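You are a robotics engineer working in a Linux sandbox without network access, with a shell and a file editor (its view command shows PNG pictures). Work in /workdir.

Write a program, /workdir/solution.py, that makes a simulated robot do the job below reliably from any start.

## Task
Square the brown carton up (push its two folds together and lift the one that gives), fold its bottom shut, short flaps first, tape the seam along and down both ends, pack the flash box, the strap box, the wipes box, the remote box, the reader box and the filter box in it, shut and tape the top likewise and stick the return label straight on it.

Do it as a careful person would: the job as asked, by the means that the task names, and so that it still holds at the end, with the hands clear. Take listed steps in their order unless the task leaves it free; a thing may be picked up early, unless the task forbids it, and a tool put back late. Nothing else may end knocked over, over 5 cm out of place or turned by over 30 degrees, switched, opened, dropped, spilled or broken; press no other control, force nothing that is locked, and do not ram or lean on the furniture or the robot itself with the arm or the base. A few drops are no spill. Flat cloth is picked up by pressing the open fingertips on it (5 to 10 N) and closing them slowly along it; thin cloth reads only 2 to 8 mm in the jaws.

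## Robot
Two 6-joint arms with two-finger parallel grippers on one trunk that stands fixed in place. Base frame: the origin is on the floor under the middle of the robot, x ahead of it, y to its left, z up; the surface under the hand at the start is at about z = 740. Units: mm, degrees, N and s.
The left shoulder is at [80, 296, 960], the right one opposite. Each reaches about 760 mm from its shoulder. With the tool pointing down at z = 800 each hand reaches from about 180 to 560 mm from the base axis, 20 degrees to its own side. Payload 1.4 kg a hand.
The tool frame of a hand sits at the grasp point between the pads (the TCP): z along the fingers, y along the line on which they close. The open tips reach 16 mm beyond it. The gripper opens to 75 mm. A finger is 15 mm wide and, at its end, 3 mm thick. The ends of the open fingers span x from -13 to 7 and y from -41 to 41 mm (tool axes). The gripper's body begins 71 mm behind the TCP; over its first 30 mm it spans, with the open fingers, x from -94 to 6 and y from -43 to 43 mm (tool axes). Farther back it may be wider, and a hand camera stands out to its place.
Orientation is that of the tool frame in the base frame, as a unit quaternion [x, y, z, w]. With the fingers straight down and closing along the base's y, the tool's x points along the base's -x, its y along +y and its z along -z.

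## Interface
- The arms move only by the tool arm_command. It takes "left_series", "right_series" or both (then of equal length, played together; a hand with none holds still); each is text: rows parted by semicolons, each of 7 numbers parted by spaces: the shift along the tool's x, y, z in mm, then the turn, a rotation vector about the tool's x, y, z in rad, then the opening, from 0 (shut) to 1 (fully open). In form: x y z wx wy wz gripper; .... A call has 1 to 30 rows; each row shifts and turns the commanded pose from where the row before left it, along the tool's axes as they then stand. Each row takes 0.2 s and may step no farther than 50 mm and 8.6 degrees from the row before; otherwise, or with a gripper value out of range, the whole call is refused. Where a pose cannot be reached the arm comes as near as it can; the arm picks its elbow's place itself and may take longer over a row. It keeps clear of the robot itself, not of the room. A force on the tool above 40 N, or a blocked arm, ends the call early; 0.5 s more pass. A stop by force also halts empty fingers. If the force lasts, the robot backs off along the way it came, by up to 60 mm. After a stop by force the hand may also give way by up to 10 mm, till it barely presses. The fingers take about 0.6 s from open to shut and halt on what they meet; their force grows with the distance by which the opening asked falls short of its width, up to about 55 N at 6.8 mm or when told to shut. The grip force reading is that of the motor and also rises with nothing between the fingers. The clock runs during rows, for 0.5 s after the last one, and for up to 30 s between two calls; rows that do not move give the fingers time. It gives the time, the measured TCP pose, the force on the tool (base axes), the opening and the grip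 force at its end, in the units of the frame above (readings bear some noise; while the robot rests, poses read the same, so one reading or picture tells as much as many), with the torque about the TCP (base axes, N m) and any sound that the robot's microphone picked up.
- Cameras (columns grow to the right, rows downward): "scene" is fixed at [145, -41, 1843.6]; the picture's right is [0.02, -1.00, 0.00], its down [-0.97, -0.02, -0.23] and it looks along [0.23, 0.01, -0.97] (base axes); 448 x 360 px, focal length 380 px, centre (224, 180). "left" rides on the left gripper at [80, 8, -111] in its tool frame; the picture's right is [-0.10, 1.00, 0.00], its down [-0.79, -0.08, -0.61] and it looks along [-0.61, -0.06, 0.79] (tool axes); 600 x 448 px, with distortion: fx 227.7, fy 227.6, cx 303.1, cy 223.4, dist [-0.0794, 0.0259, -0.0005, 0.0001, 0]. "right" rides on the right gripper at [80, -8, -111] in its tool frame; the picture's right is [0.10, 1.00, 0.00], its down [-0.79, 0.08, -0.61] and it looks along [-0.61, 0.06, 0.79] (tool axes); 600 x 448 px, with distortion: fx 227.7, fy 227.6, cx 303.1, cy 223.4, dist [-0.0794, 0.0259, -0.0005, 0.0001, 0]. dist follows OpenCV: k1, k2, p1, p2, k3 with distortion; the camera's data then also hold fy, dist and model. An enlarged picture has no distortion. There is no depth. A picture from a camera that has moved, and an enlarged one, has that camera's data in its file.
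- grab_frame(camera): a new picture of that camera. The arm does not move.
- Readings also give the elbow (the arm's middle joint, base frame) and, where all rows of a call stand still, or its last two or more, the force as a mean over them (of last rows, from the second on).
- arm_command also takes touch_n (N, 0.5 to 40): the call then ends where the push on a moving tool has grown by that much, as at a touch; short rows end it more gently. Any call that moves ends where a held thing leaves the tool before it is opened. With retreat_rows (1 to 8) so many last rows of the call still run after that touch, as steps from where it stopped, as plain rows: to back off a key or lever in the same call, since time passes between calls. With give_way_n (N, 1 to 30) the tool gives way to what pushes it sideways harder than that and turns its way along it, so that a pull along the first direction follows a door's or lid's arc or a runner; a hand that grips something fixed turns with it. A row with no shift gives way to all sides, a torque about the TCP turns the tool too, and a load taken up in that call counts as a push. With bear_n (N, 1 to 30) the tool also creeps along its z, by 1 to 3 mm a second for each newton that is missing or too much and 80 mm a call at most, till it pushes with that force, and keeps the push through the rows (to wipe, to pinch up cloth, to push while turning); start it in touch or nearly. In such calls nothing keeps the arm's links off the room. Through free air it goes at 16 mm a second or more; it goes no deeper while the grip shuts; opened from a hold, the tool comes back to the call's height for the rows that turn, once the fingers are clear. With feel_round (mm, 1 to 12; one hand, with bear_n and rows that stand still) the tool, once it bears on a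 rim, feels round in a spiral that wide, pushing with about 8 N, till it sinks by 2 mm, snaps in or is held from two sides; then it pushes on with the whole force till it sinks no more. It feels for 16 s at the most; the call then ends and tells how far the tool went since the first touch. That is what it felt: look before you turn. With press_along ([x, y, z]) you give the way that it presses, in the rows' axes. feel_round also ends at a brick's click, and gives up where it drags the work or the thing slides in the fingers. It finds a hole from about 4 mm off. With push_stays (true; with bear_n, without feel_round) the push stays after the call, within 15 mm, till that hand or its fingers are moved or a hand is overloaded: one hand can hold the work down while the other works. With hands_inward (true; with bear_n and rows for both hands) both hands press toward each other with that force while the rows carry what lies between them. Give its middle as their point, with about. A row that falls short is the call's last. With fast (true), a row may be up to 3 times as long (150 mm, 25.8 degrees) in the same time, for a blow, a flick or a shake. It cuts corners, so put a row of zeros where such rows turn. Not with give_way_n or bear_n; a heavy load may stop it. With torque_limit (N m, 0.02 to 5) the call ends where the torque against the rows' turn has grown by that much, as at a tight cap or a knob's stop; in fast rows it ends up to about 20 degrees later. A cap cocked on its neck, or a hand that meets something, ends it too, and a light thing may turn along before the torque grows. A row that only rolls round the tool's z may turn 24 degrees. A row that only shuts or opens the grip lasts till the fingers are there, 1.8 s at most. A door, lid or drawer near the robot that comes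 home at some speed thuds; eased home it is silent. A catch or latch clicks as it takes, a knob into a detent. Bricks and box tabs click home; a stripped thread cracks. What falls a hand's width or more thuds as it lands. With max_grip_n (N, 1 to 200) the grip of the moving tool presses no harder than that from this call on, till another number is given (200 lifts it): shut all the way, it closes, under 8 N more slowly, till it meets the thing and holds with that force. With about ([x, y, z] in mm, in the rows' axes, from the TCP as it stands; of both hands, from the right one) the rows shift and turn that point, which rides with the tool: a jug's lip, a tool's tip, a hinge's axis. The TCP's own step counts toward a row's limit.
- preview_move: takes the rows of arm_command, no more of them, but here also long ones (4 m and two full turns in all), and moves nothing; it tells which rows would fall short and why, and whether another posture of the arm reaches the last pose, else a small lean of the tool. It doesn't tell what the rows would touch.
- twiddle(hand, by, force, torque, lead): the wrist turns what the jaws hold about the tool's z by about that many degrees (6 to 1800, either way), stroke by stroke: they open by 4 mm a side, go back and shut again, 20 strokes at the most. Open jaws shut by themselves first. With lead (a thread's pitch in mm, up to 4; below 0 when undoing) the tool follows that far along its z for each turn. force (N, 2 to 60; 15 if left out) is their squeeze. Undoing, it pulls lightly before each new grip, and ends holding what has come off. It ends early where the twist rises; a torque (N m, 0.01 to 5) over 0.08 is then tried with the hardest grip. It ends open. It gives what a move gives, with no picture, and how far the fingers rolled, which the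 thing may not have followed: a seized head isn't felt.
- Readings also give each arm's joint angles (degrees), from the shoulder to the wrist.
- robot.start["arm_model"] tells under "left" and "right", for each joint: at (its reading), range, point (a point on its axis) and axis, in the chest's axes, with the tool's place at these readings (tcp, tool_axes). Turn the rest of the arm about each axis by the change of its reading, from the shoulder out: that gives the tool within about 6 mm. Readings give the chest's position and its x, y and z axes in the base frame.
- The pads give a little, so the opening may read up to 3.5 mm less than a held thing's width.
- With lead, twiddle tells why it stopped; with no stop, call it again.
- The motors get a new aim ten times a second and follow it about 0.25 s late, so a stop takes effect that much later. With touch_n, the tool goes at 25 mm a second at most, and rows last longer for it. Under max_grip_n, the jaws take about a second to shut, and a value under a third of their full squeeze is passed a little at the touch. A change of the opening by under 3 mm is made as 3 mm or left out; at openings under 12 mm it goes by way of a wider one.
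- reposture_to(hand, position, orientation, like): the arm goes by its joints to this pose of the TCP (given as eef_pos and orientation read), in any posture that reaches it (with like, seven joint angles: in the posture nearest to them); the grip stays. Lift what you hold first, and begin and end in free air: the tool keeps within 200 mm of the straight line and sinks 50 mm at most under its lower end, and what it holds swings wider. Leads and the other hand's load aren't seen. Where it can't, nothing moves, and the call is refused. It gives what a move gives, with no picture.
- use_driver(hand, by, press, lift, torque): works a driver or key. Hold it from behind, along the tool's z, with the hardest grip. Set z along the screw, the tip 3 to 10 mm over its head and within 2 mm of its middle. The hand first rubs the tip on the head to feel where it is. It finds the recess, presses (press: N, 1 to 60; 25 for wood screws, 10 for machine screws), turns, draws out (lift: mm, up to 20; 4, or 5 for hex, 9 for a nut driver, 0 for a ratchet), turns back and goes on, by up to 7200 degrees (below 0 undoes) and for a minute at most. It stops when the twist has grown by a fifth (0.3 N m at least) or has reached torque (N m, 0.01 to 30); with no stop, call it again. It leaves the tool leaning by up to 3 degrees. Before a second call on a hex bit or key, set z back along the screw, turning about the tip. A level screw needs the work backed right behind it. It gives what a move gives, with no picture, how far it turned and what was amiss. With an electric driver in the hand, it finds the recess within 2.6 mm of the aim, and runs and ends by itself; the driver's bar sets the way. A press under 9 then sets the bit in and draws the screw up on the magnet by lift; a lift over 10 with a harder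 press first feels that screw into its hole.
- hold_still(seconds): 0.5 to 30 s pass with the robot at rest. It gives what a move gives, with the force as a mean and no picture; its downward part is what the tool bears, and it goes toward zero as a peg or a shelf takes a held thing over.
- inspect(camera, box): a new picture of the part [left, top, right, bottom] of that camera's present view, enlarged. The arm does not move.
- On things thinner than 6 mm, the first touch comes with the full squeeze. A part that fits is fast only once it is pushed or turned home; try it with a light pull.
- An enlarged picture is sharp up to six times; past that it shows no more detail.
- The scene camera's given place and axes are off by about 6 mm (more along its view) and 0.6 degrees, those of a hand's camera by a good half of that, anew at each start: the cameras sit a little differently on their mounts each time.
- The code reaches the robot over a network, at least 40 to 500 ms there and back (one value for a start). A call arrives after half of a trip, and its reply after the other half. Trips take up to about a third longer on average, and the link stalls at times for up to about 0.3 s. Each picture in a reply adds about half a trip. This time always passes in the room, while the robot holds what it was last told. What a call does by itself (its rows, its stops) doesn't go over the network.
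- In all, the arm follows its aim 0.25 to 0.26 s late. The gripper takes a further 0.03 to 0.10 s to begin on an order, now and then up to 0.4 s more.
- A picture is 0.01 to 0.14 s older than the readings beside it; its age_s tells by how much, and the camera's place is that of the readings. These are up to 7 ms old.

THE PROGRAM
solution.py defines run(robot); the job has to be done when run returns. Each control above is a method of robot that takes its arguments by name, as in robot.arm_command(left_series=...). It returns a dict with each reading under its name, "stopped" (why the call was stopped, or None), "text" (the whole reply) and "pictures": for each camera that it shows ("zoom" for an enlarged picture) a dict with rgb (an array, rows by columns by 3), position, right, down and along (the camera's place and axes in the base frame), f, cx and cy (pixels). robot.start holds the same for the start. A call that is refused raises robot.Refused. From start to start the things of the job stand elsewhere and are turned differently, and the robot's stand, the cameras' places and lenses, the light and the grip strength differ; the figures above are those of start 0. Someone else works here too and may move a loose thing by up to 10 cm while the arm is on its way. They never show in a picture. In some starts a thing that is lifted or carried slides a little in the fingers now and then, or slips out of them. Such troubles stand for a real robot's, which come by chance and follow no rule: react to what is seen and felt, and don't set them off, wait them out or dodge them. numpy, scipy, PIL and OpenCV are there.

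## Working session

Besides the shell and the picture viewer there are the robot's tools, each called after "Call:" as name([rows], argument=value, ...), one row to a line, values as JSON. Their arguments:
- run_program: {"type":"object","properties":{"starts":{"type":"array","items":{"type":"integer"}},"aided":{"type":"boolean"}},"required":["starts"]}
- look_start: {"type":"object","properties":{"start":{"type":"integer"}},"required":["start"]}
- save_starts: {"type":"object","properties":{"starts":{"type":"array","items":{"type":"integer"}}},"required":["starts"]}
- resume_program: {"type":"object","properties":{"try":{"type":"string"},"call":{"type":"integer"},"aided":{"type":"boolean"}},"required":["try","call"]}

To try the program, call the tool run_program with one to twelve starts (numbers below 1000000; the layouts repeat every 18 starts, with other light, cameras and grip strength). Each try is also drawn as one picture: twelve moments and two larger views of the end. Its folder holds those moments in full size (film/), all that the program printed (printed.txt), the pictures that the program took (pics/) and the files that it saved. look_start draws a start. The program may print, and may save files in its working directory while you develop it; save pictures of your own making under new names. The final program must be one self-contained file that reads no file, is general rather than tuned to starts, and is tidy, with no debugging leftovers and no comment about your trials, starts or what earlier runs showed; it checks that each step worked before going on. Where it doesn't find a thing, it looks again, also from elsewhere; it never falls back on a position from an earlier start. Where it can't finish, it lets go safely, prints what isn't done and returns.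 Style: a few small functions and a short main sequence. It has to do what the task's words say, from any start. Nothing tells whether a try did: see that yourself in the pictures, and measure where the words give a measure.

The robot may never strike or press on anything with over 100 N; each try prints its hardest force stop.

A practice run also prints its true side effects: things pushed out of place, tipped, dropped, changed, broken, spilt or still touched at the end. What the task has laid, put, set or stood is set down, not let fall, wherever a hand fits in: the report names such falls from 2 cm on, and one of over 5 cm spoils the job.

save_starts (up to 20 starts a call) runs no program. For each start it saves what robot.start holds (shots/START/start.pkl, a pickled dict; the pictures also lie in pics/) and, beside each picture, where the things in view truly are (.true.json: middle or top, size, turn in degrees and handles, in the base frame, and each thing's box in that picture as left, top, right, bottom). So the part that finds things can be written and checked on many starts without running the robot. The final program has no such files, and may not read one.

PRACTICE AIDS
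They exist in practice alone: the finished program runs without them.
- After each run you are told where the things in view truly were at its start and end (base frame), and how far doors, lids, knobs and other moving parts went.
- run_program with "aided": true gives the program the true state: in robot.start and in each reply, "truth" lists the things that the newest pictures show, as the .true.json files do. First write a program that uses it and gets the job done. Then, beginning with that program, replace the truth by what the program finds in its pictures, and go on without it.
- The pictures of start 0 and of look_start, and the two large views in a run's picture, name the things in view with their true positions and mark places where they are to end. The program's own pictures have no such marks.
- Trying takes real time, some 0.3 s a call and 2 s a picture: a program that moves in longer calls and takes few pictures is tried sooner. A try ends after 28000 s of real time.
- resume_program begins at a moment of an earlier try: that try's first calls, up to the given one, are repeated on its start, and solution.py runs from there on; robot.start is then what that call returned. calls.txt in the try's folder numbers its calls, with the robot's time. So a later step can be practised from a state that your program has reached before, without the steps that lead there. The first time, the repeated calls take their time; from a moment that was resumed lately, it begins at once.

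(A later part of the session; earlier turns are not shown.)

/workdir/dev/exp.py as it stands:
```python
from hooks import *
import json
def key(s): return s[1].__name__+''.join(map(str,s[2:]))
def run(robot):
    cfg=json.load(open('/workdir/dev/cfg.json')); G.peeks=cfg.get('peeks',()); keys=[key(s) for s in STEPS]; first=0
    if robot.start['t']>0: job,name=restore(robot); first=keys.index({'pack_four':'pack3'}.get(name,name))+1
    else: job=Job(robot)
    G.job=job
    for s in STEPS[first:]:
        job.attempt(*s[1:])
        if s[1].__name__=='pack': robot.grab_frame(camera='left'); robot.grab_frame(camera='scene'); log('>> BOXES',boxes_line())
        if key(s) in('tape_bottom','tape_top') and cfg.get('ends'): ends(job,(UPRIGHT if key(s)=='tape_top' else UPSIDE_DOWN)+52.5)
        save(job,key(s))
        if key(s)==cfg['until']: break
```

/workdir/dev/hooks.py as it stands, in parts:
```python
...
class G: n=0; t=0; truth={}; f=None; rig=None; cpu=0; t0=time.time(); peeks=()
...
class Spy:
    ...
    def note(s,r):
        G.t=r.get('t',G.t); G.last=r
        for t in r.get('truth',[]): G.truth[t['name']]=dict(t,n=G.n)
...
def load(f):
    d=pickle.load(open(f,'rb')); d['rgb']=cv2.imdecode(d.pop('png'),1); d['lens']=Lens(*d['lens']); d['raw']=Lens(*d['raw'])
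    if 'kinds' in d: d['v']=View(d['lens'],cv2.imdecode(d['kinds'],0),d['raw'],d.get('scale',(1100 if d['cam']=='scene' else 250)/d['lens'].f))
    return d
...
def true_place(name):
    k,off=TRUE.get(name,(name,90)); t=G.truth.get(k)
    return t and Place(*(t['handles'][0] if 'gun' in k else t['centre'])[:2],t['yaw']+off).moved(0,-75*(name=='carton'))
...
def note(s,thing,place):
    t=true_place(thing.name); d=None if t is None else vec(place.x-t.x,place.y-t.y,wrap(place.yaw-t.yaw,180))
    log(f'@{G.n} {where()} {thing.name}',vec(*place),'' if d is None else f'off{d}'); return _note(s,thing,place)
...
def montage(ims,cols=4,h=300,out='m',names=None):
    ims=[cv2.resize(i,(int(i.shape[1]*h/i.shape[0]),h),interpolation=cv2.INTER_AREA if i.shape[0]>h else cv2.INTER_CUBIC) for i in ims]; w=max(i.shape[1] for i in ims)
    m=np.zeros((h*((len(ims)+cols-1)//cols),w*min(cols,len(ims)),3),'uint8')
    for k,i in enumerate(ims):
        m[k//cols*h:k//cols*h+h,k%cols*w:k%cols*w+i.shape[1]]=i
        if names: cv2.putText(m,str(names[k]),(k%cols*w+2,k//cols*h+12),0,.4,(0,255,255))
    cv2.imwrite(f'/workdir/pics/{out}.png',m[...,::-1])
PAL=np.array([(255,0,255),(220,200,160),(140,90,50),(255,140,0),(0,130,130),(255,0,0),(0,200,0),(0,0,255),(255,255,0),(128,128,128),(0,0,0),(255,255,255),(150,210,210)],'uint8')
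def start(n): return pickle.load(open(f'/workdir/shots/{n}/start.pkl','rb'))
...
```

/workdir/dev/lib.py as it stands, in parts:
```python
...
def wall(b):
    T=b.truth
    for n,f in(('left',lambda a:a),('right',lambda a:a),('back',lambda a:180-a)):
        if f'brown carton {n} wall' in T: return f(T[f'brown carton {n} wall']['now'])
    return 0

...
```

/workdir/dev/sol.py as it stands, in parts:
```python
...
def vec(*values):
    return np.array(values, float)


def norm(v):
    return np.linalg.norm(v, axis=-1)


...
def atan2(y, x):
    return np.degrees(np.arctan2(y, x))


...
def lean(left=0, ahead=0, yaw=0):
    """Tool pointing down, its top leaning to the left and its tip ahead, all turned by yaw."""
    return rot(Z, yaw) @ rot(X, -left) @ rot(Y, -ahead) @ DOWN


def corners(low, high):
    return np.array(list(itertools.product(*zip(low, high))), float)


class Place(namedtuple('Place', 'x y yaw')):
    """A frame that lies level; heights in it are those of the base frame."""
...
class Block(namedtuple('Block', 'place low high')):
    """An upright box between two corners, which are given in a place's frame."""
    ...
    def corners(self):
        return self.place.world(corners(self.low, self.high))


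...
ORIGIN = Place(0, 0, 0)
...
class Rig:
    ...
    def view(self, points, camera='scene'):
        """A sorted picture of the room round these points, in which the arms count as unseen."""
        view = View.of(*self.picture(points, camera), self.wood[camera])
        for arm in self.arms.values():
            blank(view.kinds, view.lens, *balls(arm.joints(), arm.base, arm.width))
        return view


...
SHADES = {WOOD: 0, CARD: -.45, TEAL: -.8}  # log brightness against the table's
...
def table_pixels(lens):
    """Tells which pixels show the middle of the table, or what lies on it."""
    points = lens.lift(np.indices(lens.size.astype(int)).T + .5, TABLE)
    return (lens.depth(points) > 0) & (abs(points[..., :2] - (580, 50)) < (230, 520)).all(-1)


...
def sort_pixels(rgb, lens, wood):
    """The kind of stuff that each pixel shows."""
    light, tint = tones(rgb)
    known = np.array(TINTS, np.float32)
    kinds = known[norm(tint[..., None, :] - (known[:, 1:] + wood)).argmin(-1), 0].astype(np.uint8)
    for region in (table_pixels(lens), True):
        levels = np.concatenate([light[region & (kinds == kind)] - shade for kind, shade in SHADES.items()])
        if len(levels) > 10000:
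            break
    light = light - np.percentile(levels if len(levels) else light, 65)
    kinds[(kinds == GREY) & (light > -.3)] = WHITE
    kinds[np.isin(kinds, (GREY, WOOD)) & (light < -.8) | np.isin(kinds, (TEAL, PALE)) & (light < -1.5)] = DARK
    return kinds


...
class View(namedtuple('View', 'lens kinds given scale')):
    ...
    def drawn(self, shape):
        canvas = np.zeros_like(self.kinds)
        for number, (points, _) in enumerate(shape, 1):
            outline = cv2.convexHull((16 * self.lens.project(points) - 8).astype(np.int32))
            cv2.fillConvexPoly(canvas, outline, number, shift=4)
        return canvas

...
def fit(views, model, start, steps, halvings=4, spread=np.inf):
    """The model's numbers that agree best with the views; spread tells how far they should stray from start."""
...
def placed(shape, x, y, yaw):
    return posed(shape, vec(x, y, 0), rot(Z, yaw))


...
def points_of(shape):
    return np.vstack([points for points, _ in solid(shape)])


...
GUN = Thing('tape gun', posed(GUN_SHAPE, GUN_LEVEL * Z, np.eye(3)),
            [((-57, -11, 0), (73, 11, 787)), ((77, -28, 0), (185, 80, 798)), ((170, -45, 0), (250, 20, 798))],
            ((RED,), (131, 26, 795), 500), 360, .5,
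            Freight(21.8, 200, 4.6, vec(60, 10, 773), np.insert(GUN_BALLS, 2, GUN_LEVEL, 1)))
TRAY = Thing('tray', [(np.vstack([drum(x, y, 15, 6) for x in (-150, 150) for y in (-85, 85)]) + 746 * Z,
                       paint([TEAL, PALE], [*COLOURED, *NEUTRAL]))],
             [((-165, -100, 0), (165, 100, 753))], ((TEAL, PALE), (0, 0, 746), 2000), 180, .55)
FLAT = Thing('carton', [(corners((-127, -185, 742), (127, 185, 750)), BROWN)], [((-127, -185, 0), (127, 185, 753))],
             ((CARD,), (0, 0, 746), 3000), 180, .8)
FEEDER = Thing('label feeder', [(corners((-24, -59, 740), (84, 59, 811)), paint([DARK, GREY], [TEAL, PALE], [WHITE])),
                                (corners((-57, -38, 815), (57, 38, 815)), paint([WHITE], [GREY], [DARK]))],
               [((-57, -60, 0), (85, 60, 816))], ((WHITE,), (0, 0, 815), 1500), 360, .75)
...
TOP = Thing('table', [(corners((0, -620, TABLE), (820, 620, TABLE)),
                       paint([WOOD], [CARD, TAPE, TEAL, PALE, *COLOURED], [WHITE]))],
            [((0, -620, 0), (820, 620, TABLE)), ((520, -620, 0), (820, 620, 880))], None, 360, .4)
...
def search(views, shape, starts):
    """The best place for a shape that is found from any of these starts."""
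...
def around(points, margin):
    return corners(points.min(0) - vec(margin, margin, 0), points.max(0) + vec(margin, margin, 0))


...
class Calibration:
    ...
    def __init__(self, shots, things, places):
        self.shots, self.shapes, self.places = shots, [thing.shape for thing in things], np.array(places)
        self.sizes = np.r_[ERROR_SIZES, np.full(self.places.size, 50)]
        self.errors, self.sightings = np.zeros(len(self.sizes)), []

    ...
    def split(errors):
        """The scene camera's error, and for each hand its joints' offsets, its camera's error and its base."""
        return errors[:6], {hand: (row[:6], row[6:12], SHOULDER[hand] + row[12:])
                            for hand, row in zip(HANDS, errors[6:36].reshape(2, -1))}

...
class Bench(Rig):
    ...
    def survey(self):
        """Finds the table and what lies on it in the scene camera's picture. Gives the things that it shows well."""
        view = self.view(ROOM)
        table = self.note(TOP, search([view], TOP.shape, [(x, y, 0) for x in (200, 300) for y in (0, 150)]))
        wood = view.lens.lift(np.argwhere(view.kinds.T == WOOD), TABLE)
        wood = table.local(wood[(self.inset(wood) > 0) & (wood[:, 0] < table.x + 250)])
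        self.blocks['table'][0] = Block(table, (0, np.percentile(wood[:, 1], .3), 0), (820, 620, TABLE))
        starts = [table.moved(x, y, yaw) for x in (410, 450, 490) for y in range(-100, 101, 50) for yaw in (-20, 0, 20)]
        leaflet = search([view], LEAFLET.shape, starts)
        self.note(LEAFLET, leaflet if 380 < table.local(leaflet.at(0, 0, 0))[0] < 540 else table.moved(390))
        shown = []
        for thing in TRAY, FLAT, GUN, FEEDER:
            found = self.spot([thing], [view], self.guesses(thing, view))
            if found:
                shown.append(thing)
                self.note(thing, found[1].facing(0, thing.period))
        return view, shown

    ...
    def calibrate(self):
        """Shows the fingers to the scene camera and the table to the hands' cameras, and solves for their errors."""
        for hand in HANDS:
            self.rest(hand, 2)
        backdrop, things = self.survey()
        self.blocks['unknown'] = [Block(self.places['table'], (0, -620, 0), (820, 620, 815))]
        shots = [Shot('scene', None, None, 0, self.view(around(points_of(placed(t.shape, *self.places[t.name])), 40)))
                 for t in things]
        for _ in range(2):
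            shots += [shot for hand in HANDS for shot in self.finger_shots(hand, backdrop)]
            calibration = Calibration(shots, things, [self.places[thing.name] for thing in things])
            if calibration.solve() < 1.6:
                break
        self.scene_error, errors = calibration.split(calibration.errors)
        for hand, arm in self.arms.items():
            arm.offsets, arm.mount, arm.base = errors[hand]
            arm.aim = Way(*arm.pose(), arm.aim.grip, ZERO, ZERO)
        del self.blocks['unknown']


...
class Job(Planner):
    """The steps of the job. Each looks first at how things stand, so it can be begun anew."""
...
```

```bash
cd /workdir; tools/ed <<'E'
sub(("else (lean(-28, 8, place.yaw), 62))","else (lean(18 * late - 46, 8, place.yaw), 62))"),
("""    The right jaws are open, so that their other finger ends against the wall. The left tool leans ever more, to get
    under the tape gun's way.""","""    The right jaws are open, so that their other finger ends against the wall, and at first they lean well away from
    the left wrist. The left tool leans ever more, to get under the tape gun's way."""))
E
sed -n '/=== pack2/,$p' runs/138_start16/log.txt | grep -v travel | sed 's/  */ /g' | cut -c1-200 | head -50
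```

```text
=== pack2 call 488 t=843.4 cpu 72 wall 847
?489 take/approach/find remote box rejected [349.1 273.3 5. ] ['0.96/0.19']
?490 approach/find/seek remote box rejected [349.1 274.3 5.8] ['0.94/0.20']
?494 approach/find/seek remote box rejected [349.1 274.8 4.8] ['0.93/0.20']
?497 approach/find/seek remote box rejected [349.6 272.3 5.8] ['0.90/0.17', '0.92/0.92']
?500 approach/find/seek remote box rejected [349.1 272.3 3.2] ['0.90/0.17', '0.95/0.89']
?503 approach/find/seek remote box rejected [350.1 273.3 5.5] ['0.90/0.18', '0.93/0.92']
?504 approach/find/seek remote box rejected [350.6 275.2 12. ] ['0.69/0.26']
@507 take/approach/find remote box [348.9 272.7 6.5] off[-1.1 5.7 1.5]
?511 take/approach/find remote box rejected [348.9 271.7 5.2] ['0.96/0.13', '0.96/0.93']
?513 approach/find/seek remote box rejected [349.4 271.7 5.5] ['0.91/0.13', '0.92/0.92']
?516 approach/find/seek remote box rejected [348.9 274.7 6.5] ['0.92/0.20']
?520 approach/find/seek remote box rejected [349.4 271.7 5. ] ['0.91/0.15', '0.92/0.86']
?523 approach/find/seek remote box rejected [348.9 272.7 5.2] ['0.92/0.19', '0.94/0.93']
?526 approach/find/seek remote box rejected [350.4 272.7 5.2] ['0.90/0.16', '0.93/0.93']
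?527 approach/find/seek remote box rejected [350.5 274.9 12. ] ['0.69/0.27']
?533 approach/find/seek remote box rejected [371.2 257.2 -78. ] ['0.08/0.57']
@537 take/approach/find remote box [349.1 272.4 4. ] off[-0.9 5.4 -1. ]
?541 take/approach/find remote box rejected [348.6 271.9 6. ] ['0.95/0.12', '0.96/0.93']
?543 approach/find/seek remote box rejected [349.1 271.9 5.8] ['0.90/0.12', '0.91/0.92']
?546 approach/find/seek remote box rejected [349.1 274.4 5.8] ['0.94/0.20']
?549 approach/find/seek remote box rejected [348.1 272.9 4. ] ['0.92/0.18', '0.85/0.90']
?552 approach/find/seek remote box rejected [348.1 270.9 5.2] ['0.94/0.11', '0.92/0.92']
?555 approach/find/seek remote box rejected [350.6 273.4 5.8] ['0.91/0.16', '0.93/0.93']
?556 approach/find/seek remote box rejected [349. 281.8 20. ] ['0.76/0.29']
?559 approach/find/seek remote box rejected [346.3 272.5 5. ] ['0.07/0.89']
@562 take/approach/find remote box [347.9 272.5 5.5] off[-2.1 5.5 0.5]
?566 take/approach/find remote box rejected [348.4 272. 5. ] ['0.94/0.12', '0.96/0.94']
?568 approach/find/seek remote box rejected [348.9 272.5 6. ] ['0.90/0.14', '0.91/0.92']
?571 approach/find/seek remote box rejected [348.9 276. 9. ] ['0.93/0.19']
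?574 approach/find/seek remote box rejected [347.5 271.1 5.5] ['0.90/0.11', '0.91/0.90']
?577 approach/find/seek remote box rejected [348.4 269.5 5.8] ['0.93/0.06', '0.95/0.94']
?580 approach/find/seek remote box rejected [349.8 273.2 5. ] ['0.92/0.19', '0.93/0.94']
?581 approach/find/seek remote box rejected [349.2 281.7 20.5] ['0.76/0.30']
@588 take/approach/find remote box [348.7 271.9 5. ] off[-1.3 4.9 0. ]
?592 take/approach/find remote box rejected [348.7 272.4 5.2] ['0.95/0.14', '0.96/0.94']
?594 approach/find/seek remote box rejected [349.2 272.9 5.5] ['0.91/0.15', '0.91/0.92']
?597 approach/find/seek remote box rejected [348.7 275.9 8.8] ['0.92/0.19']
?600 approach/find/seek remote box rejected [350.7 272.4 5.8] ['0.92/0.14', '0.92/0.92']
?603 approach/find/seek remote box rejected [349.7 271.4 5. ] ['0.90/0.13', '0.94/0.92']
?606 approach/find/seek remote box rejected [350.2 272.4 5.8] ['0.91/0.16', '0.98/0.94']
?607 approach/find/seek remote box rejected [349.6 281.2 21. ] ['0.75/0.31']
?610 approach/find/seek remote box rejected [347.6 273.6 5.5] ['0.50/0.94']
@613 take/approach/find remote box [348.1 271.5 4.8] off[-1.9 4.5 -0.2]
?617 take/approach/find remote box rejected [348.6 271.5 5.2] ['0.95/0.11', '0.96/0.94']
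?619 approach/find/seek remote box rejected [349.1 271.5 5.2] ['0.91/0.12', '0.92/0.93']
?622 approach/find/seek remote box rejected [348.1 277.5 10.8] ['0.90/0.19']
?625 approach/find/seek remote box rejected [350.6 272.5 5. ] ['0.90/0.15', '0.92/0.91']
?628 approach/find/seek remote box rejected [348.1 269.5 4.8] ['0.90/0.06', '0.92/0.93']
?631 approach/find/seek remote box rejected [350.2 273.7 5.2] ['0.90/0.18', '0.92/0.93']
```

```bash
cd /workdir; cat /tmp/v.py; sed -n '/=== shut_bottom/,/=== tape_bottom/p' runs/138_start53/log.txt | grep -E '^[?@F]' | sed 's/  */ /g' | cut -c1-150 | head -30; grep -h '^?' runs/138_start53/log.txt | awk '{print $2,$3,$4}' | sort | uniq -c | sort -rn | head
```

```text
from hooks import *
import sys
ims=[];names=[]
for a in sys.argv[1:]:
    run,st,ns=a.split(':')
    for n in ns.split(','):
        for f in glob.glob(f'/workdir/runs/{int(run):03d}_start{st}/p{int(n):04d}_*.pkl'):
            d=load(f); ims.append(d['rgb']); names.append(f"{st} {n} {d['cam']}")
montage(ims,int(os.environ.get('C',4)),int(os.environ.get('H',300)),names=names)
@250 shut_long_flaps/form/find carton [283.1 55.8 -91.6] lbf=88 lw=91 in[289. 62. 911.] -92.0
@251 shut_long_flaps/swivel/find carton [283.1 55.8 -91.6] lbf=88 lw=91 in[289. 62. 911.] -92.0
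@252 swivel/approach/find carton [283.1 55.8 -91.6] lbf=88 lw=91 in[289. 62. 911.] -92.0
@256 swivel/approach/find carton [287.1 56.3 -93.3] lbf=88 lw=91 rbf=88 in[289. 62. 911.] -92.0
@265 seal/shut_long_flaps/swivel carton [450. 42.2 -22. ] 
?268 shut_long_flaps/swivel/find carton rejected [430. 48.2 -19. ] ['0.18/0.91']
?269 swivel/find/seek carton rejected [433. 46.2 -21.5] ['0.17/0.93']
@273 shut_long_flaps/swivel/find carton [431. 48.2 -21.5] in[434. 51. 911.] -23.0
@274 shut_long_flaps/approach/find carton [431. 47.7 -20. ] in[434. 51. 911.] -23.0
@280 shut_long_flaps/approach/find carton [430.5 47.7 -23. ] lbf=88 lw=87 rbf=88 in[434. 51. 911.] -23.0
@292 tape_bottom/seal/shut_long_flaps carton [430.5 47.7 -23. ] 
?294 take/approach/find tape gun rejected [534.3 -229.6 -75.9] ['0.43/-0.04']
?295 approach/find/seek tape gun rejected [527.3 -220.1 -74.9] ['0.41/0.02']
?298 approach/find/seek tape gun rejected [531.3 -223.1 -75.6] ['0.40/0.01']
?302 approach/find/seek tape gun rejected [533.4 -227.9 -75.5] ['0.40/-0.00', '0.91/0.89']
?305 approach/find/seek tape gun rejected [535. -227.9 -75. ] ['0.37/-0.02', '0.68/0.94']
?308 approach/find/seek tape gun rejected [530.8 -227.6 -75.1] ['0.41/0.01', '0.92/0.87']
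?309 approach/find/seek tape gun rejected [642.4 297.2 138. ] ['0.89/-0.01']
@312 take/approach/find tape gun [528.7 -229.8 -75. ] off[-9.3 -6.8 1. ]
?316 take/approach/find tape gun rejected [534.2 -227.3 -75. ] ['0.38/-0.13', '0.66/0.74']
?318 approach/find/seek tape gun rejected [534.3 -228.4 -74.8] ['0.34/-0.07', '0.64/0.74']
?322 approach/find/seek tape gun rejected [528.7 -223.8 -75. ] ['0.40/0.00']
?326 approach/find/seek tape gun rejected [531.2 -226.7 -75. ] ['0.38/-0.01', '0.77/0.90']
?329 approach/find/seek tape gun rejected [533.7 -227.8 -75. ] ['0.37/-0.03', '0.65/0.94']
?334 approach/find/seek tape gun rejected [531.5 -226.6 -75.5] ['0.39/-0.01', '0.91/0.89']
?335 approach/find/seek tape gun rejected [642.4 297.2 138. ] ['0.89/-0.01']
@341 take/approach/find tape gun [530.7 -225.6 -75. ] off[-7.3 -2.6 1. ]
?345 take/approach/find tape gun rejected [534.2 -227.6 -74.8] ['0.37/-0.15', '0.61/0.74']
?347 approach/find/seek tape gun rejected [533.7 -227.5 -75. ] ['0.34/-0.08', '0.60/0.74']
?351 approach/find/seek tape gun rejected [526.7 -224.6 -74.5] ['0.40/0.01']
     42 approach/find/seek tape gun
      8 take/approach/find tape gun
      7 expect/find/seek carton rejected
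      4 swivel/find/seek carton rejected
      3 tip/expect/find carton rejected
      2 turn_between/swivel/find carton rejected
      2 shut_long_flaps/swivel/find carton rejected
      2 seal/expect/find carton rejected
      1 stick_label/find/seek carton rejected
      1 stick_label/find carton rejected
```

```bash
cd /workdir; cat > /tmp/k.py <<'E'
from hooks import *
import sys
ims=[];names=[]
for a in sys.argv[1:]:
    run,st,ns=a.split(':')
    for n in ns.split(','):
        for f in glob.glob(f'/workdir/runs/{int(run):03d}_start{st}/p{int(n):04d}_*.pkl'):
            d=load(f); ims+=[d['rgb'],PAL[d['v'].kinds]]; names+=[f"{st} {n} {d['cam']}",'']
montage(ims,int(os.environ.get('C',4)),int(os.environ.get('H',240)),names=names)
E
cat > tools/k <<'E'
#!/bin/bash
cd /workdir/dev; PYTHONPATH=.:$PYTHONPATH python3 /tmp/k.py "$@"
E
chmod +x tools/k; tools/k 138:16:489,490 138:53:294,295
```

```text
(no output)
```

View /workdir/pics/m.png

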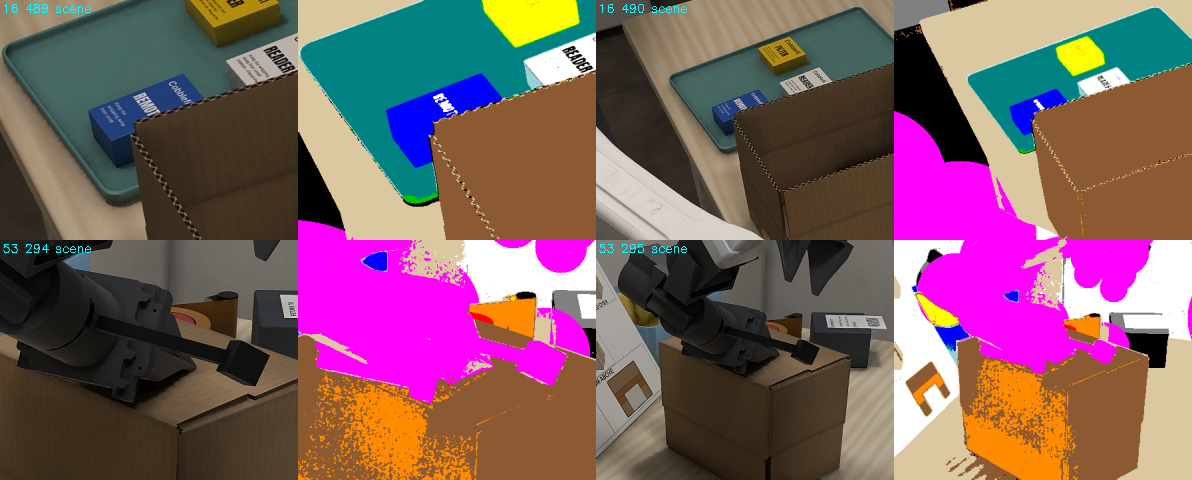

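```bash
cd /workdir; tools/ed <<'E'
sub(('''    def spot(self, forms, views, starts, least=.5):
        """The form and place of a thing that agree best with these views, if one shows this share of it well."""
''','''    def screened(self, view, thing):
        """A view in which the carton counts as unseen, if it may hide the thing."""
        if thing.name in ('carton', 'label') or 'carton' not in self.blocks:
            return view
        cover = view.drawn([(around(block.corners(), 8), None) for block in self.blocks['carton']])
        return view._replace(kinds=view.kinds * ~((cover > 0) & np.isin(view.kinds, (WOOD, CARD, TAPE))))

    def spot(self, forms, views, starts, least=.5):
        """The form and place of a thing that agree best with these views, if one shows this share of it well."""
        views = [self.screened(view, forms[0]) for view in views]
'''),
("""        views = [self.view(around(points_of(shape), 30), camera) for camera in ('scene', *near)]
        views = [view for""","""        views = [self.screened(self.view(around(points_of(shape), 30), camera), form) for camera in ('scene', *near)]
        views = [view for"""))
E
grep -B3 -A6 '^FAIL' runs/138_start210/log.txt | sed 's/  */ /g' | cut -c1-330; sed -n '/=== turn_gun/,/^FAIL/p' runs/138_start210/log.txt | grep -v travel| sed 's/  */ /g' | cut -c1-200 | tail -16
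```

```text
#19 t=27.8 calibrate/finger_shots/travel l p[485.7 159.9 835.9] e[-1.8 -1.1 -3.5] F[0. 1. -0.4] w74.9 q[-31 40 84 56 -45 -107] 
#23 t=32.3 calibrate/finger_shots/travel l p[420.3 314.5 969.9] e[1.3 0.4 0.2] F[1.6 -0.3 -0.5] w74.9 q[-13 -14 131 26 -43 -100] 
#27 t=40.2 calibrate/finger_shots/travel l p[276.8 278.3 933.7] e[0. 0. 0.] F[-0.6 -0.7 1.1] w74.9 q[-49 -9 138 54 -58 -17] {'left hand out of reach, approached as far as the arm can': "row 29 (row 29: the arm would meet the robot's body; short by 3.0 mm and 4.0 degrees)"} 
FAIL travel:469 < finger_shots:1109 < calibrate:1126 < prepare:1677 < attempt:1980 the left arm was stopped on its way
>> in[355. 47. 818.] -71.0
#29 t=45.3 withdraw/rest/travel l p[170.8 490.2 972.2] e[0.5 -0.8 3.3] F[0.3 0.3 -0.9] w0.0 q[59 -9 110 72 0 0] 
#31 t=48.5 withdraw/rest/travel r p[170.2 -491.9 968.5] e[-0.1 -0.9 -0.5] F[-0.4 -0.2 0.9] w0.0 q[-60 -8 110 72 0 0] 
#32 t=51.0 calibrate/rest/travel l p[ 3.8 512.6 969.1] e[0.9 -0.5 0.2] F[-0.2 -0.1 -0.1] w0.0 q[105 -8 110 72 0 0] 
#33 t=53.4 calibrate/rest/travel r p[ 3.6 -512.6 968.4] e[0.7 0.5 -0.5] F[2. 0.3 -0.1] w0.0 q[-105 -8 110 72 0 0] 
@35 prepare/calibrate/survey table [259.5 -2.5 0. ] 
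--
#223 t=327.6 square r p[410.9 -140.8 869.5] e[-6.6 12.8 2.9] F[1.6 -1.4 0.1] w35.3 q[ 5 32 96 44 -48 8] 
#224 t=333.1 square l p[391. 145.9 758.2] e[2.5 -3. 18.2] F[-9.2 12.4 18.6] w0.0 q[-10 40 156 -73 22 -44] 
#224 t=333.1 square r p[431. -100.3 889. ] e[23.7 -53.6 -2.6] F[ 2.5 -18.6 14.8] w37.4 q[17 29 90 43 -28 23] 
FAIL do:1541 < square:1738 < attempt:1980 a hand was stopped
>> in[370. 102. 866.] -83.0
#226 t=334.2 recover l p[396.3 153.7 764.7] e[5.3 7.8 6.6] F[-4.8 6.8 4.3] w10.1 q[-9 39 157 -74 21 -44] 
#227 t=336.7 recover l p[371.4 158.1 878.5] e[-2.4 -0.7 -2.4] F[-0.6 -0.4 -1. ] w10.1 q[-8 -5 158 -28 24 -42] 
#228 t=338.3 recover r p[422.8 -46.8 884.1] e[-3.3 -1.7 -4.6] F[-0.9 -0.3 -0.3] w46.4 q[21 31 90 40 -29 26] 
#229 t=340.9 recover r p[424.3 -59.6 1017.5] e[0.5 -0. -1.5] F[-1.6 -0.6 -1.8] w46.4 q[20 28 66 68 -30 25] 
#230 t=345.2 withdraw/rest/travel l p[169.9 492.1 972.9] e[1.5 -1.7 0.8] F[-0.6 -0.4 -2.2] w0.0 q[59 -8 110 73 -1 0] 
#208 t=310.4 square/approach r p[423.6 -236.4 741.2] e[-1.8 -1. 1.2] F[-1.9 0.9 4.7] w34.6 q[-7 52 94 39 -45 -9] 
#213 t=313.5 square/steer r p[422.2 -234.9 745.3] e[-3.3 0.4 -2.9] F[0.2 0.5 -0.4] w34.9 q[-7 51 94 40 -46 -9] 
#214 t=314.3 square/steer r p[423.4 -235.7 748.4] e[-2. -0.4 -2.6] F[-0.7 0.7 -1.4] w34.9 q[-7 51 94 40 -46 -9] 
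#215 t=315.1 square/steer r p[424. -228.6 750.1] e[-0.7 -1.2 -0.9] F[2.2 -0.5 -0.4] w34.9 q[-6 50 94 39 -46 -8] 
#216 t=316.0 square/steer r p[424. -228.8 749.2] e[-0.7 -1.5 0.2] F[-0.8 0.6 -0.1] w34.9 q[-6 50 94 39 -46 -8] 
#217 t=316.8 square/steer r p[425.3 -228. 749.8] e[0.7 -0.7 1.8] F[0.6 -0.6 0.3] w34.9 q[-6 50 94 39 -46 -8] 
#218 t=317.6 square/steer r p[425.7 -228.1 749. ] e[1. -0.7 2.7] F[-0.2 -0.2 0.5] w34.9 q[-6 50 94 39 -46 -8] 
#219 t=318.4 square/steer r p[424.6 -223. 747.5] e[0.4 -0.6 1.1] F[0.3 -0.9 0.5] w34.9 q[-6 50 95 38 -46 -7] 
#220 t=319.2 square/steer r p[424.5 -220.7 744.4] e[0.9 -4.2 -1.9] F[0.5 -2.2 -0.8] w35.3 q[-5 50 96 36 -45 -6] 
#221 t=320.1 square/steer r p[423.8 -220.6 745.9] e[0.2 -4.2 -4.1] F[0.2 -2.1 -0.4] w35.3 q[-5 50 96 36 -45 -6] 
#222 t=320.9 square/steer r p[423.9 -220.7 748.2] e[0.2 -4.2 -4. ] F[0.4 -0.7 -1.2] w35.3 q[-5 50 96 37 -45 -6] 
#223 t=327.6 square l p[375.3 119.5 758.5] e[-13.2 -29.4 18.5] F[-2.8 -0.6 5.9] w0.0 q[-13 41 155 -71 27 -44] 
#223 t=327.6 square r p[410.9 -140.8 869.5] e[-6.6 12.8 2.9] F[1.6 -1.4 0.1] w35.3 q[ 5 32 96 44 -48 8] 
#224 t=333.1 square l p[391. 145.9 758.2] e[2.5 -3. 18.2] F[-9.2 12.4 18.6] w0.0 q[-10 40 156 -73 22 -44] 
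#224 t=333.1 square r p[431. -100.3 889. ] e[23.7 -53.6 -2.6] F[ 2.5 -18.6 14.8] w37.4 q[17 29 90 43 -28 23] 
FAIL do:1541 < square:1738 < attempt:1980 a hand was stopped
```

```bash
cd /workdir; sed -n '/=== shut_top/,/=== tape_top/p' runs/138_start39/log.txt | grep -E 'tape_top/seal|FAIL|>>|check' | grep -v shut_long | sed 's/  */ /g; s/ q\[[^]]*\]//' | cut -c1-250 | head -50
```

```text
#662 t=1337.3 tape_top/seal/take r p[367.8 -396.4 750. ] e[-2.6 1.7 -0. ] F[0.6 -1.2 0.2] w21.9 
#663 t=1340.0 tape_top/seal/take r p[364.7 -406. 836.9] e[-0.4 2.4 -3.1] F[2. -0.8 -5.1] w21.9 
@666 tape_top/seal/find carton [446.5 72.4 -20.5] btf=90 ftf=90 lbf=90 ltf=90 lw=90 rtf=90 in[449. 65. 748.] -24.0
#667 t=1350.0 tape_top/seal/travel r p[614.5 -129.4 1012.3] e[-0.7 1.9 4.2] F[-0.1 -0.1 -3.4] w21.9 
#668 t=1352.5 tape_top/seal/travel r p[595.3 19.8 863.1] e[0.8 2.7 6.1] F[-0.4 0.6 -2.6] w21.9 
#672 t=1356.3 tape_top/seal l p[411.1 76.6 847.8] e[6.9 3.4 2.8] F[2.9 -1.4 12.8] w0.0 
#672 t=1356.3 tape_top/seal r p[595.3 20.7 861.4] e[0.8 3.6 4.4] F[2.1 0.7 -3.6] w21.9 
#673 t=1358.0 tape_top/seal r p[578.2 27.4 810.6] e[0.6 4. 6.6] F[0. 0.4 -3.2] w21.9 
#674 t=1360.5 tape_top/seal l p[412.4 77.8 847.6] e[8.3 4.6 2.6] F[-2.5 -0.3 13.4] w0.0 
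#674 t=1360.5 tape_top/seal r p[560.5 30. 803.5] e[0.1 0.1 -0.5] F[7.1 -4.7 -3.4] w22.2 
#675 t=1367.7 tape_top/seal l p[411.4 76.6 847.4] e[7.3 3.3 2.4] F[2. -1.3 12. ] w0.0 {'heard': 'rip'} 
#675 t=1367.7 tape_top/seal r p[529.8 39.4 853.3] e[-6.4 0.5 -3.2] F[2.3 0.1 5. ] w21.9 
#676 t=1374.8 tape_top/seal l p[410.9 76.6 847.1] e[6.7 3.4 2.1] F[1.4 -0.3 12. ] w0.0 {'heard': 'snap, rip, rip'} 
#676 t=1374.8 tape_top/seal r p[479.3 58.4 852.5] e[1.2 -2.1 -4. ] F[1.4 1.6 3.1] w21.9 
#677 t=1376.1 tape_top/seal l p[410.9 76.6 847.1] e[6.7 3.4 2.1] F[1.8 -1.4 12.6] w0.0 
#677 t=1376.1 tape_top/seal r p[476.7 59. 852.1] e[2.1 -2.9 -4.4] F[0.9 -0.5 3.3] w21.9 
#678 t=1380.4 tape_top/seal l p[441.6 132.7 846.6] e[-3.6 6.6 1.6] F[-1.8 2.4 14.8] w0.0 
#679 t=1387.4 tape_top/seal l p[441.1 131.6 846.8] e[-4.2 5.4 1.8] F[-1.1 0.5 13.6] w0.0 {'heard': 'rip, rip, rip, rip, rip'} 
#679 t=1387.4 tape_top/seal r p[390.9 92.3 854.4] e[-2. 0. -2.1] F[1.1 0. 2.8] w21.9 
#680 t=1394.4 tape_top/seal l p[441.4 131.5 847. ] e[-3.9 5.3 2. ] F[0.3 0.1 13.9] w0.0 {'heard': 'rip, rip'} 
#680 t=1394.4 tape_top/seal r p[326.6 128. 846. ] e[-1.9 11.6 4.7] F[0.4 -1.3 -3.7] w21.9 
#681 t=1398.8 tape_top/seal l p[439.3 132. 844.5] e[-5.9 5.8 -0.5] F[2.8 -1.2 21.6] w0.0 {'heard': 'rip'} 
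#681 t=1398.8 tape_top/seal r p[345.5 109.3 805.8] e[12.9 -5.6 16.8] F[-5.5 2.9 -2.7] w21.9 
#682 t=1401.6 tape_top/seal r p[348.4 112.7 803.6] e[15.7 -2.1 14.6] F[-7.4 2.9 -4.8] w21.9 {'heard': 'rip, snap'} 
#683 t=1403.5 tape_top/seal l p[441.2 130.8 847.1] e[-4.1 4.6 2.1] F[0.4 0.1 13.8] w0.0 
#683 t=1403.5 tape_top/seal r p[312. 131.1 798.2] e[-3.3 9.8 1.2] F[-0.3 -1.8 -5.6] w21.9 
#684 t=1406.7 tape_top/seal l p[463.3 185.8 914.1] e[-3. 3.4 -0.9] F[-1.2 -0.5 -0.2] w0.0 
#684 t=1406.7 tape_top/seal r p[302.9 134.7 894.2] e[-3.1 9.9 -0.8] F[1.4 1.9 -3.5] w21.9 
FAIL seal:1816 < tape_top:1961 < attempt:1980 the tape has not gone on in one strip
>> bbf=90 btf=90 in[449. 65. 748.] -24.0
#727 t=1485.6 tape_top/seal/take r p[366.9 -396.1 750.2] e[-2.1 2.2 0.1] F[-0.7 0.1 1.4] w21.9 
#728 t=1488.3 tape_top/seal/take r p[361.4 -406.4 836.1] e[-2.4 2.3 -4. ] F[0.5 -0.8 -4.3] w21.9 
@731 tape_top/seal/find carton [447.5 68.4 -22.5] btf=90 fbf=90 ftf=90 lbf=90 ltf=90 lw=90 in[449. 65. 748.] -24.0
#732 t=1498.3 tape_top/seal/travel r p[590.6 7.8 857.6] e[-3. -0.1 0.6] F[-1. -1.4 -3.3] w21.9 
#736 t=1502.2 tape_top/seal l p[402.5 77.7 847.4] e[-2.7 7. 2.4] F[-0.7 1.7 15.3] w0.0 
#736 t=1502.2 tape_top/seal r p[591.9 12.3 860.2] e[-1.7 4.4 3.2] F[0.2 0.2 -3.3] w21.9 
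#737 t=1503.9 tape_top/seal r p[577.2 15.1 809.6] e[0.3 0.3 5.6] F[-1.6 0.4 -3.6] w21.9 
#738 t=1506.4 tape_top/seal l p[407.7 76.2 847.7] e[2.5 5.5 2.7] F[-4. 0.8 11.8] w0.0 {'heard': 'rip'} 
#738 t=1506.4 tape_top/seal r p[558.1 20.9 803.8] e[-1.7 -1.1 -0.2] F[8.8 -4.3 -3.2] w22.2 
#739 t=1513.4 tape_top/seal l p[406.4 75.8 847.2] e[1.2 5.1 2.2] F[1.7 -0.1 13.1] w0.0 {'heard': 'rip, rip'} 
#739 t=1513.4 tape_top/seal r p[529.1 34. 852.8] e[-6.9 2.2 -3.7] F[1.5 -0.2 3.4] w21.9 
#740 t=1520.4 tape_top/seal l p[406.7 75.7 847.2] e[1.5 5. 2.2] F[2. 0. 13.6] w0.0 {'heard': 'rip, rip, rip'} 
#740 t=1520.4 tape_top/seal r p[476.7 56.1 852. ] e[-2. 0.7 -4.5] F[2.2 0.7 3.8] w21.9 
#741 t=1521.7 tape_top/seal l p[406.7 75.7 847.2] e[1.5 5. 2.2] F[0.5 -0.4 13.8] w0.0 
#741 t=1521.7 tape_top/seal r p[473.5 57.2 852.3] e[-1.7 0.3 -4.2] F[0. 0.1 4. ] w21.9 
#742 t=1526.0 tape_top/seal l p[443.7 127.1 846.6] e[-4.4 4.9 1.6] F[-1.6 0.3 15. ] w0.0 
#743 t=1533.0 tape_top/seal l p[444.1 127.8 847. ] e[-4. 5.6 2. ] F[-0.6 0.1 13.8] w0.0 {'heard': 'rip, rip, rip, rip, rip'} 
#743 t=1533.0 tape_top/seal r p[391.8 91.3 854.1] e[-2.9 1.1 -2.4] F[1.6 0.4 3.2] w21.9 
#744 t=1540.0 tape_top/seal l p[444.2 128.3 846.6] e[-4. 6.1 1.6] F[-0.6 -0.3 13.8] w0.0 {'heard': 'rip, rip'} 
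#744 t=1540.0 tape_top/seal r p[328.5 128.8 846. ] e[-2.6 12.4 4.7] F[-0.4 0.8 -3.3] w21.9 
```

```bash
cd /workdir; sed 's/  */ /g' runs/138_start110/log.txt | cut -c1-170 | head -50
```

```text
#1 t=4.4 calibrate/rest/travel l p[ 6.5 516.6 967.5] e[3.6 3.5 -1.4] F[-0.3 1.4 0.3] w0.0 q[104 -8 110 71 0 0] 
#3 t=11.9 calibrate/rest/travel r p[ 1.5 -510.2 965. ] e[-1.4 2.9 -4. ] F[0.7 -0.7 0.1] w0.0 q[-106 -8 111 72 0 0] 
@6 prepare/calibrate/survey table [299. -276. -66.] 
@6 prepare/calibrate/survey leaflet [457.6 -632.3 -66. ] 
?6 prepare/calibrate/survey label feeder rejected [520.5 -440.7 -6. ] ['0.84/0.53']
#7 t=19.3 calibrate/finger_shots/travel l p[256.9 280.3 983. ] e[-0.1 0.2 0.9] F[-0.3 0.8 0.1] w75.1 q[42 -23 135 66 54 4] 
#11 t=25.9 calibrate/finger_shots/travel l p[405.8 352.5 955. ] e[-1.1 0.7 -0.5] F[-1.1 -0.7 0. ] w75.1 q[40 11 130 22 65 -76] 
#15 t=31.3 calibrate/finger_shots/travel l p[487. 519.7 813.9] e[0.4 -1.2 1.8] F[-2.3 -1.5 1.3] w75.1 q[49 56 87 18 64 -44] 
#19 t=37.8 calibrate/finger_shots/travel l p[318.5 115.8 824.9] e[9. 2.9 6.5] F[1. 3.1 3.1] w74.8 q[-2 55 105 58 69 -16] 
#23 t=43.1 calibrate/finger_shots/travel l p[255.9 58.6 851.4] e[0.5 -0. -1.1] F[2.4 -0.3 0.2] w75.1 q[-34 21 111 50 20 -44] 
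#27 t=48.6 calibrate/finger_shots/travel l p[435.9 334.4 916.3] e[1.3 -0.4 -0.1] F[1.2 0.5 0.2] w75.1 q[13 30 77 75 5 -61] 
#31 t=54.0 calibrate/finger_shots/travel l p[504.1 451.2 869.2] e[-0.3 1.1 1.2] F[0.2 0.3 -0.3] w75.1 q[37 63 48 78 46 -36] 
#35 t=63.5 calibrate/finger_shots/travel l p[457.1 481.7 934.5] e[-0.2 -0.2 -2.3] F[-2. 0.5 -0.3] w75.1 q[ 4 39 75 64 -47 42] 
#36 t=64.6 calibrate/finger_shots/travel l p[461.4 478.3 953.6] e[0.1 -0.6 -3.4] F[3.2 -0.7 0.1] w75.1 q[ 2 38 77 63 -52 47] 
#40 t=71.2 calibrate/finger_shots/travel l p[391.6 331.7 905. ] e[-0.3 -1.1 0. ] F[1.1 0.9 0.6] w75.1 q[13 -14 140 23 26 107] 
#44 t=80.9 calibrate/finger_shots/travel l p[255.3 9.6 876.6] e[1. 0.5 0.7] F[-1.7 -0.3 1.1] w75.1 q[-25 22 144 -26 65 -61] 
#48 t=88.0 calibrate/finger_shots/travel l p[299.3 329.8 932.5] e[0.3 -1.9 -2.6] F[0.6 -0.6 -0.6] w75.1 q[ -6 -7 119 71 -30 -102] 
#52 t=95.7 finger_shots/rest/travel l p[ 3.3 512.9 967.7] e[0.4 -0.1 -1.2] F[0.5 -0.4 0.1] w0.0 q[105 -8 110 72 0 0] 
#53 t=103.2 calibrate/finger_shots/travel r p[349.8 -494. 962.6] e[-2.7 1.3 -0.4] F[-2. 0.5 -0.8] w75.1 q[-31 6 98 57 -2 -29] 
#57 t=109.1 calibrate/finger_shots/travel r p[316.7 -449.5 929.7] e[1.1 0.5 0.3] F[2.3 -0.1 0.5] w75.1 q[-2 31 98 79 53 10] 
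#61 t=115.0 calibrate/finger_shots/travel r p[439.9 -552.6 917.1] e[-0.6 1.5 0.3] F[-3.5 -0.8 0.6] w75.1 q[-10 56 64 77 63 -56] 
#65 t=120.3 calibrate/finger_shots/travel r p[278.5 -717.1 960.4] e[0.2 -0.1 -3.8] F[-0.3 1.6 -0.9] w75.1 q[-54 36 60 76 10 -98] 
#69 t=126.9 calibrate/finger_shots/travel r p[328.3 -461.3 941.4] e[1.5 -0.8 -1.5] F[1. 0.2 0.9] w75.1 q[ 2 -6 142 21 52 -90] 
#73 t=132.8 calibrate/finger_shots/travel r p[329.9 -623.9 860.4] e[-1.1 2.4 -1. ] F[-0.8 -0.3 -0.1] w75.1 q[-51 8 141 -17 -15 -72] 
#77 t=141.4 calibrate/finger_shots/travel r p[275.2 -472.9 845.5] e[0.8 -0.7 0.4] F[1.5 -0.3 0.2] w75.1 q[-24 -13 152 13 35 66] 
#81 t=146.7 calibrate/finger_shots/travel r p[258.6 -499.8 973.9] e[-1.2 0.2 -3. ] F[-0.1 0.7 -1.6] w75.1 q[-48 -23 126 51 9 88] 
#85 t=152.6 calibrate/finger_shots/travel r p[334.2 -603.2 837.6] e[-0. 0.1 0.6] F[0.5 -0.2 -0.4] w75.1 q[-48 38 81 66 12 102] 
#89 t=158.7 calibrate/finger_shots/travel r p[522.5 -320.1 907.2] e[-0.7 -2.2 1.2] F[-3.4 1.1 -0.8] w75.1 q[-21 54 54 77 -42 44] 
#93 t=167.2 calibrate/finger_shots/travel r p[281.6 32.6 850.9] e[0.2 0.8 -3.1] F[0.2 0.9 -0.3] w75.1 q[29 39 139 -58 -62 78] 
#97 t=176.0 finger_shots/rest/travel r p[ 4.9 -512.9 966.6] e[2. 0.1 -2.3] F[0.2 -0.1 -1.2] w0.0 q[-105 -8 110 72 0 0] 
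EXC frames:883 < gather:894 < solve:926 < solve:65 < calibrate:1128 < prepare:1677 < attempt:1980 ValueError: operands could not be broadcast together with shapes (0,) (0
```

```bash
cd /workdir; grep -h 'prepare/survey table' runs/1[23]*/log.txt | sed 's/.*\[//; s/\]//' | python3 -c "
import sys,numpy as np
a=np.array([l.split() for l in sys.stdin],float); print(len(a),a.min(0),a.max(0))"; cat > /tmp/a.py <<'E'
from hooks import *
P=[]
for n in sorted(int(n) for n in os.listdir('/workdir/shots')):
    s=start(n); P.append([*s['chest position'],atan2(s['chest axes'][0][1],s['chest axes'][0][0])])
print(np.min(P,0),np.max(P,0))
E
cd dev; PYTHONPATH=.:$PYTHONPATH python3 /tmp/a.py; ls /tmp/*.py | tr '\n' ' '; ls /workdir/dev
```

```text
37 [148.5 -80.   -0.5] [352.  135.    0.5]
[ -0.2  -0.2 959.7   0. ] [  0.2   0.2 960.3   0. ]
/tmp/a.py /tmp/b.py /tmp/c.py /tmp/e.py /tmp/f.py /tmp/g.py /tmp/g2.py /tmp/g3.py /tmp/gt.py /tmp/k.py /tmp/l.py /tmp/l2.py /tmp/leans.py /tmp/lp.py /tmp/s.py /tmp/sh.py /tmp/sk.py /tmp/sq.py /tmp/t.py /tmp/v.py M7.pkl
M7b.pkl
X7.pkl
__pycache__
ba0.py
ba1.py
ba2.py
ba3.py
c0.pk
c2.pk
c39.pk
c44.pk
c45.pk
c53.pk
ca.py
cal0.pkl
cal1.pkl
cal11.pkl
cal2.pkl
cal3.pkl
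calib.py
cfg.json
chk.py
chk2.py
col.py
col2.py
dry.py
exp.py
exp_main.py
exp_old.py
fc.py
fc2.py
fc3.py
feas.py
from
hooks.py
kin.py
lay.pk
lay.py
lay2.py
lib.py
look.py
okq.pkl
pick_poses.py
scan.py
scan2.py
scan3.py
scan4.py
scan5.py
sol.py
steps.py
stub.py
t.py
v1.py
x0.pk
x2.pk
```

```bash
cd /workdir; tools/ed <<'E'
sub(("""    for region in (table_pixels(lens), True):
        levels = np.concatenate([light[region & (kinds == kind)] - shade for kind, shade in SHADES.items()])
        if len(levels) > 10000:
            break
""","""    sample = table_pixels(lens) | (np.arange(kinds.shape[1]) % 40 == 0)
    levels = np.concatenate([light[sample & (kinds == kind)] - shade for kind, shade in SHADES.items()])
"""),
("""        table = self.note(TOP, search([view], TOP.shape, [(x, y, 0) for x in (200, 300) for y in (0, 150)]))
""","""        edges = fit([view], lambda x, y: placed(TOP.shape, x, y, 0), (250, 30), (32, 32), spread=30)
        table = self.note(TOP, Place(*edges, 0))
"""),
("""[thing.shape for thing in things], np.array(places)""","""[thing.shape for thing in things], np.reshape(places, (-1, 3))"""),
("""[Block(self.places['table'], (0, -620, 0), (820, 620, 815))]""","""[Block(ORIGIN, (0, -900, 0), (1500, 900, 815))]"""))
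E
cat > dev/surv.py <<'E'
from hooks import *
import hooks,json,multiprocessing as mp
hooks.log=lambda *a:None; hooks.dump=lambda *a:None
class Fake:
    Refused=RuntimeError
    def __init__(s,st): s.start=st
    def inspect(s,camera,box): return dict(pictures=dict(zoom=s.start['pictures'][camera]))
def one(n):
    st=start(n); T=json.load(open(f'/workdir/shots/{n}/pics/000_scene.true.json')); T=T['things'] if isinstance(T,dict) and 'things' in T else T
    if isinstance(T,dict): T=next(v for v in T.values() if isinstance(v,list) and v and isinstance(v[0],dict))
    G.truth={t['name']:t for t in T}; j=Job(Fake(st)); v,shown=j.survey(); s=''
    for t in TRAY,FLAT,GUN,FEEDER:
        p=true_place(t.name)
        s+=' '+t.name[:3]+('  -' if t not in shown else '  ?' if p is None else '%3d'%np.hypot(p.x-j.places[t.name].x,p.y-j.places[t.name].y))
    return n%18,n,vec(*j.places['table'][:2]),vec(*j.places['leaflet']),s
if __name__=='__main__':
    ns=[int(a) for a in sys.argv[1:]] or sorted(int(n) for n in os.listdir('/workdir/shots'))
    with mp.Pool(6) as p: R=sorted(p.map(one,ns),key=lambda r:r[:2])
    for l in range(18):
        Q=[r for r in R if r[0]==l]
        if not Q: continue
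        m=np.median([r[2] for r in Q],0); lf=np.median([r[3] for r in Q],0); print(l,len(Q),m,lf,'missed',sum(r[4].count('-') for r in Q))
        for r in Q:
            if len(ns)<10 or norm(r[2]-m)>25 or r[4].count('-')>1 or any(int(x)>30 for x in re.findall(r'\d+',r[4])) or norm((r[3]-lf)[:2])>50: print('    ',*r[1:])
E
cd dev; nproc; time PYTHONPATH=.:$PYTHONPATH OMP_NUM_THREADS=1 python3 surv.py
```

```text
2
0 6 [216. -63.] [647.2 -63.2   0.4] missed 9
     54 [202. -64.] [635. -62.   1.]  tra  - car  - tap  ? lab  6
     216 [354. -44.] [786.  76.  44.]  tra  - car485 tap  - lab  -
1 6 [173.  32.] [633.5  55.2 -10.9] missed 8
     19 [178.  24.] [634.  50.  -9.]  tra 10 car  - tap  - lab  5
     109 [150.  42.] [622.   68.5 -10.8]  tra  ? car  - tap  - lab 25
2 15 [212. -22.] [656.  28. -14.] missed 17
     2 [218.  -4.] [668.   46.5 -14. ]  tra 14 car 17 tap  - lab  -
     110 [306.   6.] [696.   6.   0.]  tra  - car  - tap  ? lab 42
     236 [208. -20.] [654.   31.5 -15. ]  tra  - car  - tap  ? lab  5
     290 [190. -10.] [633.5  34.  -14. ]  tra 21 car  - tap  - lab  -
3 6 [316. 130.] [747.5 130.2   0.4] missed 1
     201 [316. 118.] [750.  129.    0.5]  tra  8 car  ? tap120 lab 15
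4 5 [314. -10.] [769.  20. -19.] missed 1
     4 [314. -36.] [774.    3.  -18.2]  tra 16 car 12 tap  ? lab 13
     40 [338.  -8.] [794.  20. -18.]  tra 22 car 29 tap  ? lab 31
5 5 [178. -24.] [628.5  -0.5  -9. ] missed 3
6 5 [260. -70.] [754.5  -2.5  -6. ] missed 2
7 5 [254.  82.] [748.5  92.    1.2] missed 1
8 5 [262.  32.] [717.   45.    3.8] missed 4
     8 [274.  10.] [731.   28.5   4.5]  tra 17 car 26 tap  ? lab 28
     44 [256.  32.] [707.   57.    3.8]  tra  ? car  7 tap  - lab216
9 5 [360. -20.] [847.   13.5 -19. ] missed 0
10 6 [260. 130.] [745.  139.  -10.4] missed 2
     28 [242. 108.] [731.5 140.5 -10.2]  tra  ? car 18 tap 20 lab 20
11 6 [309. 135.] [794.  172.  -11.1] missed 1
12 9 [258. -24.] [747.5  29.  -11.5] missed 5
     30 [258.  -6.] [747.   47.  -11.8]  tra  ? car 14 tap  - lab  -
     210 [260.  -2.] [756.   50.  -11.5]  tra 16 car 18 tap  - lab  -
13 6 [207.  32.] [681.8  23.5   0.2] missed 7
     49 [198.  30.] [588.  30.   0.]  tra  - car 10 tap  - lab 11
     229 [212.  34.] [685.   24.5   0.5]  tra  6 car  - tap  - lab  6
14 6 [313. -23.] [764.5 -42.2   9.5] missed 1
     50 [338. -38.] [792. -50.   9.]  tra  ? car 33 tap  ? lab 35
15 6 [170.  34.] [651.5  58.   13.5] missed 9
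     33 [162.  36.] [647.   56.   13.5]  tra  6 car  - tap  - lab  6
     105 [188.  38.] [659.5  64.5  12. ]  tra 17 car  - tap  - lab  8
     231 [164.  38.] [649.   60.   13.5]  tra  - car  - tap  ? lab  6
16 9 [262. -18.] [701.  -20.5   8. ] missed 1
     16 [274. -18.] [728.    4.5   8. ]  tra  - car 34 tap  ? lab 27
     214 [236. -18.] [673. -19.   8.]  tra  ? car 28 tap  ? lab 29
17 5 [202.  86.] [652. 100.   7.] missed 5
     53 [196.  90.] [638.  106.    7.2]  tra  ? car 10 tap  - lab  -
real	0m30.573s
user	0m56.267s
sys	0m2.947s
```

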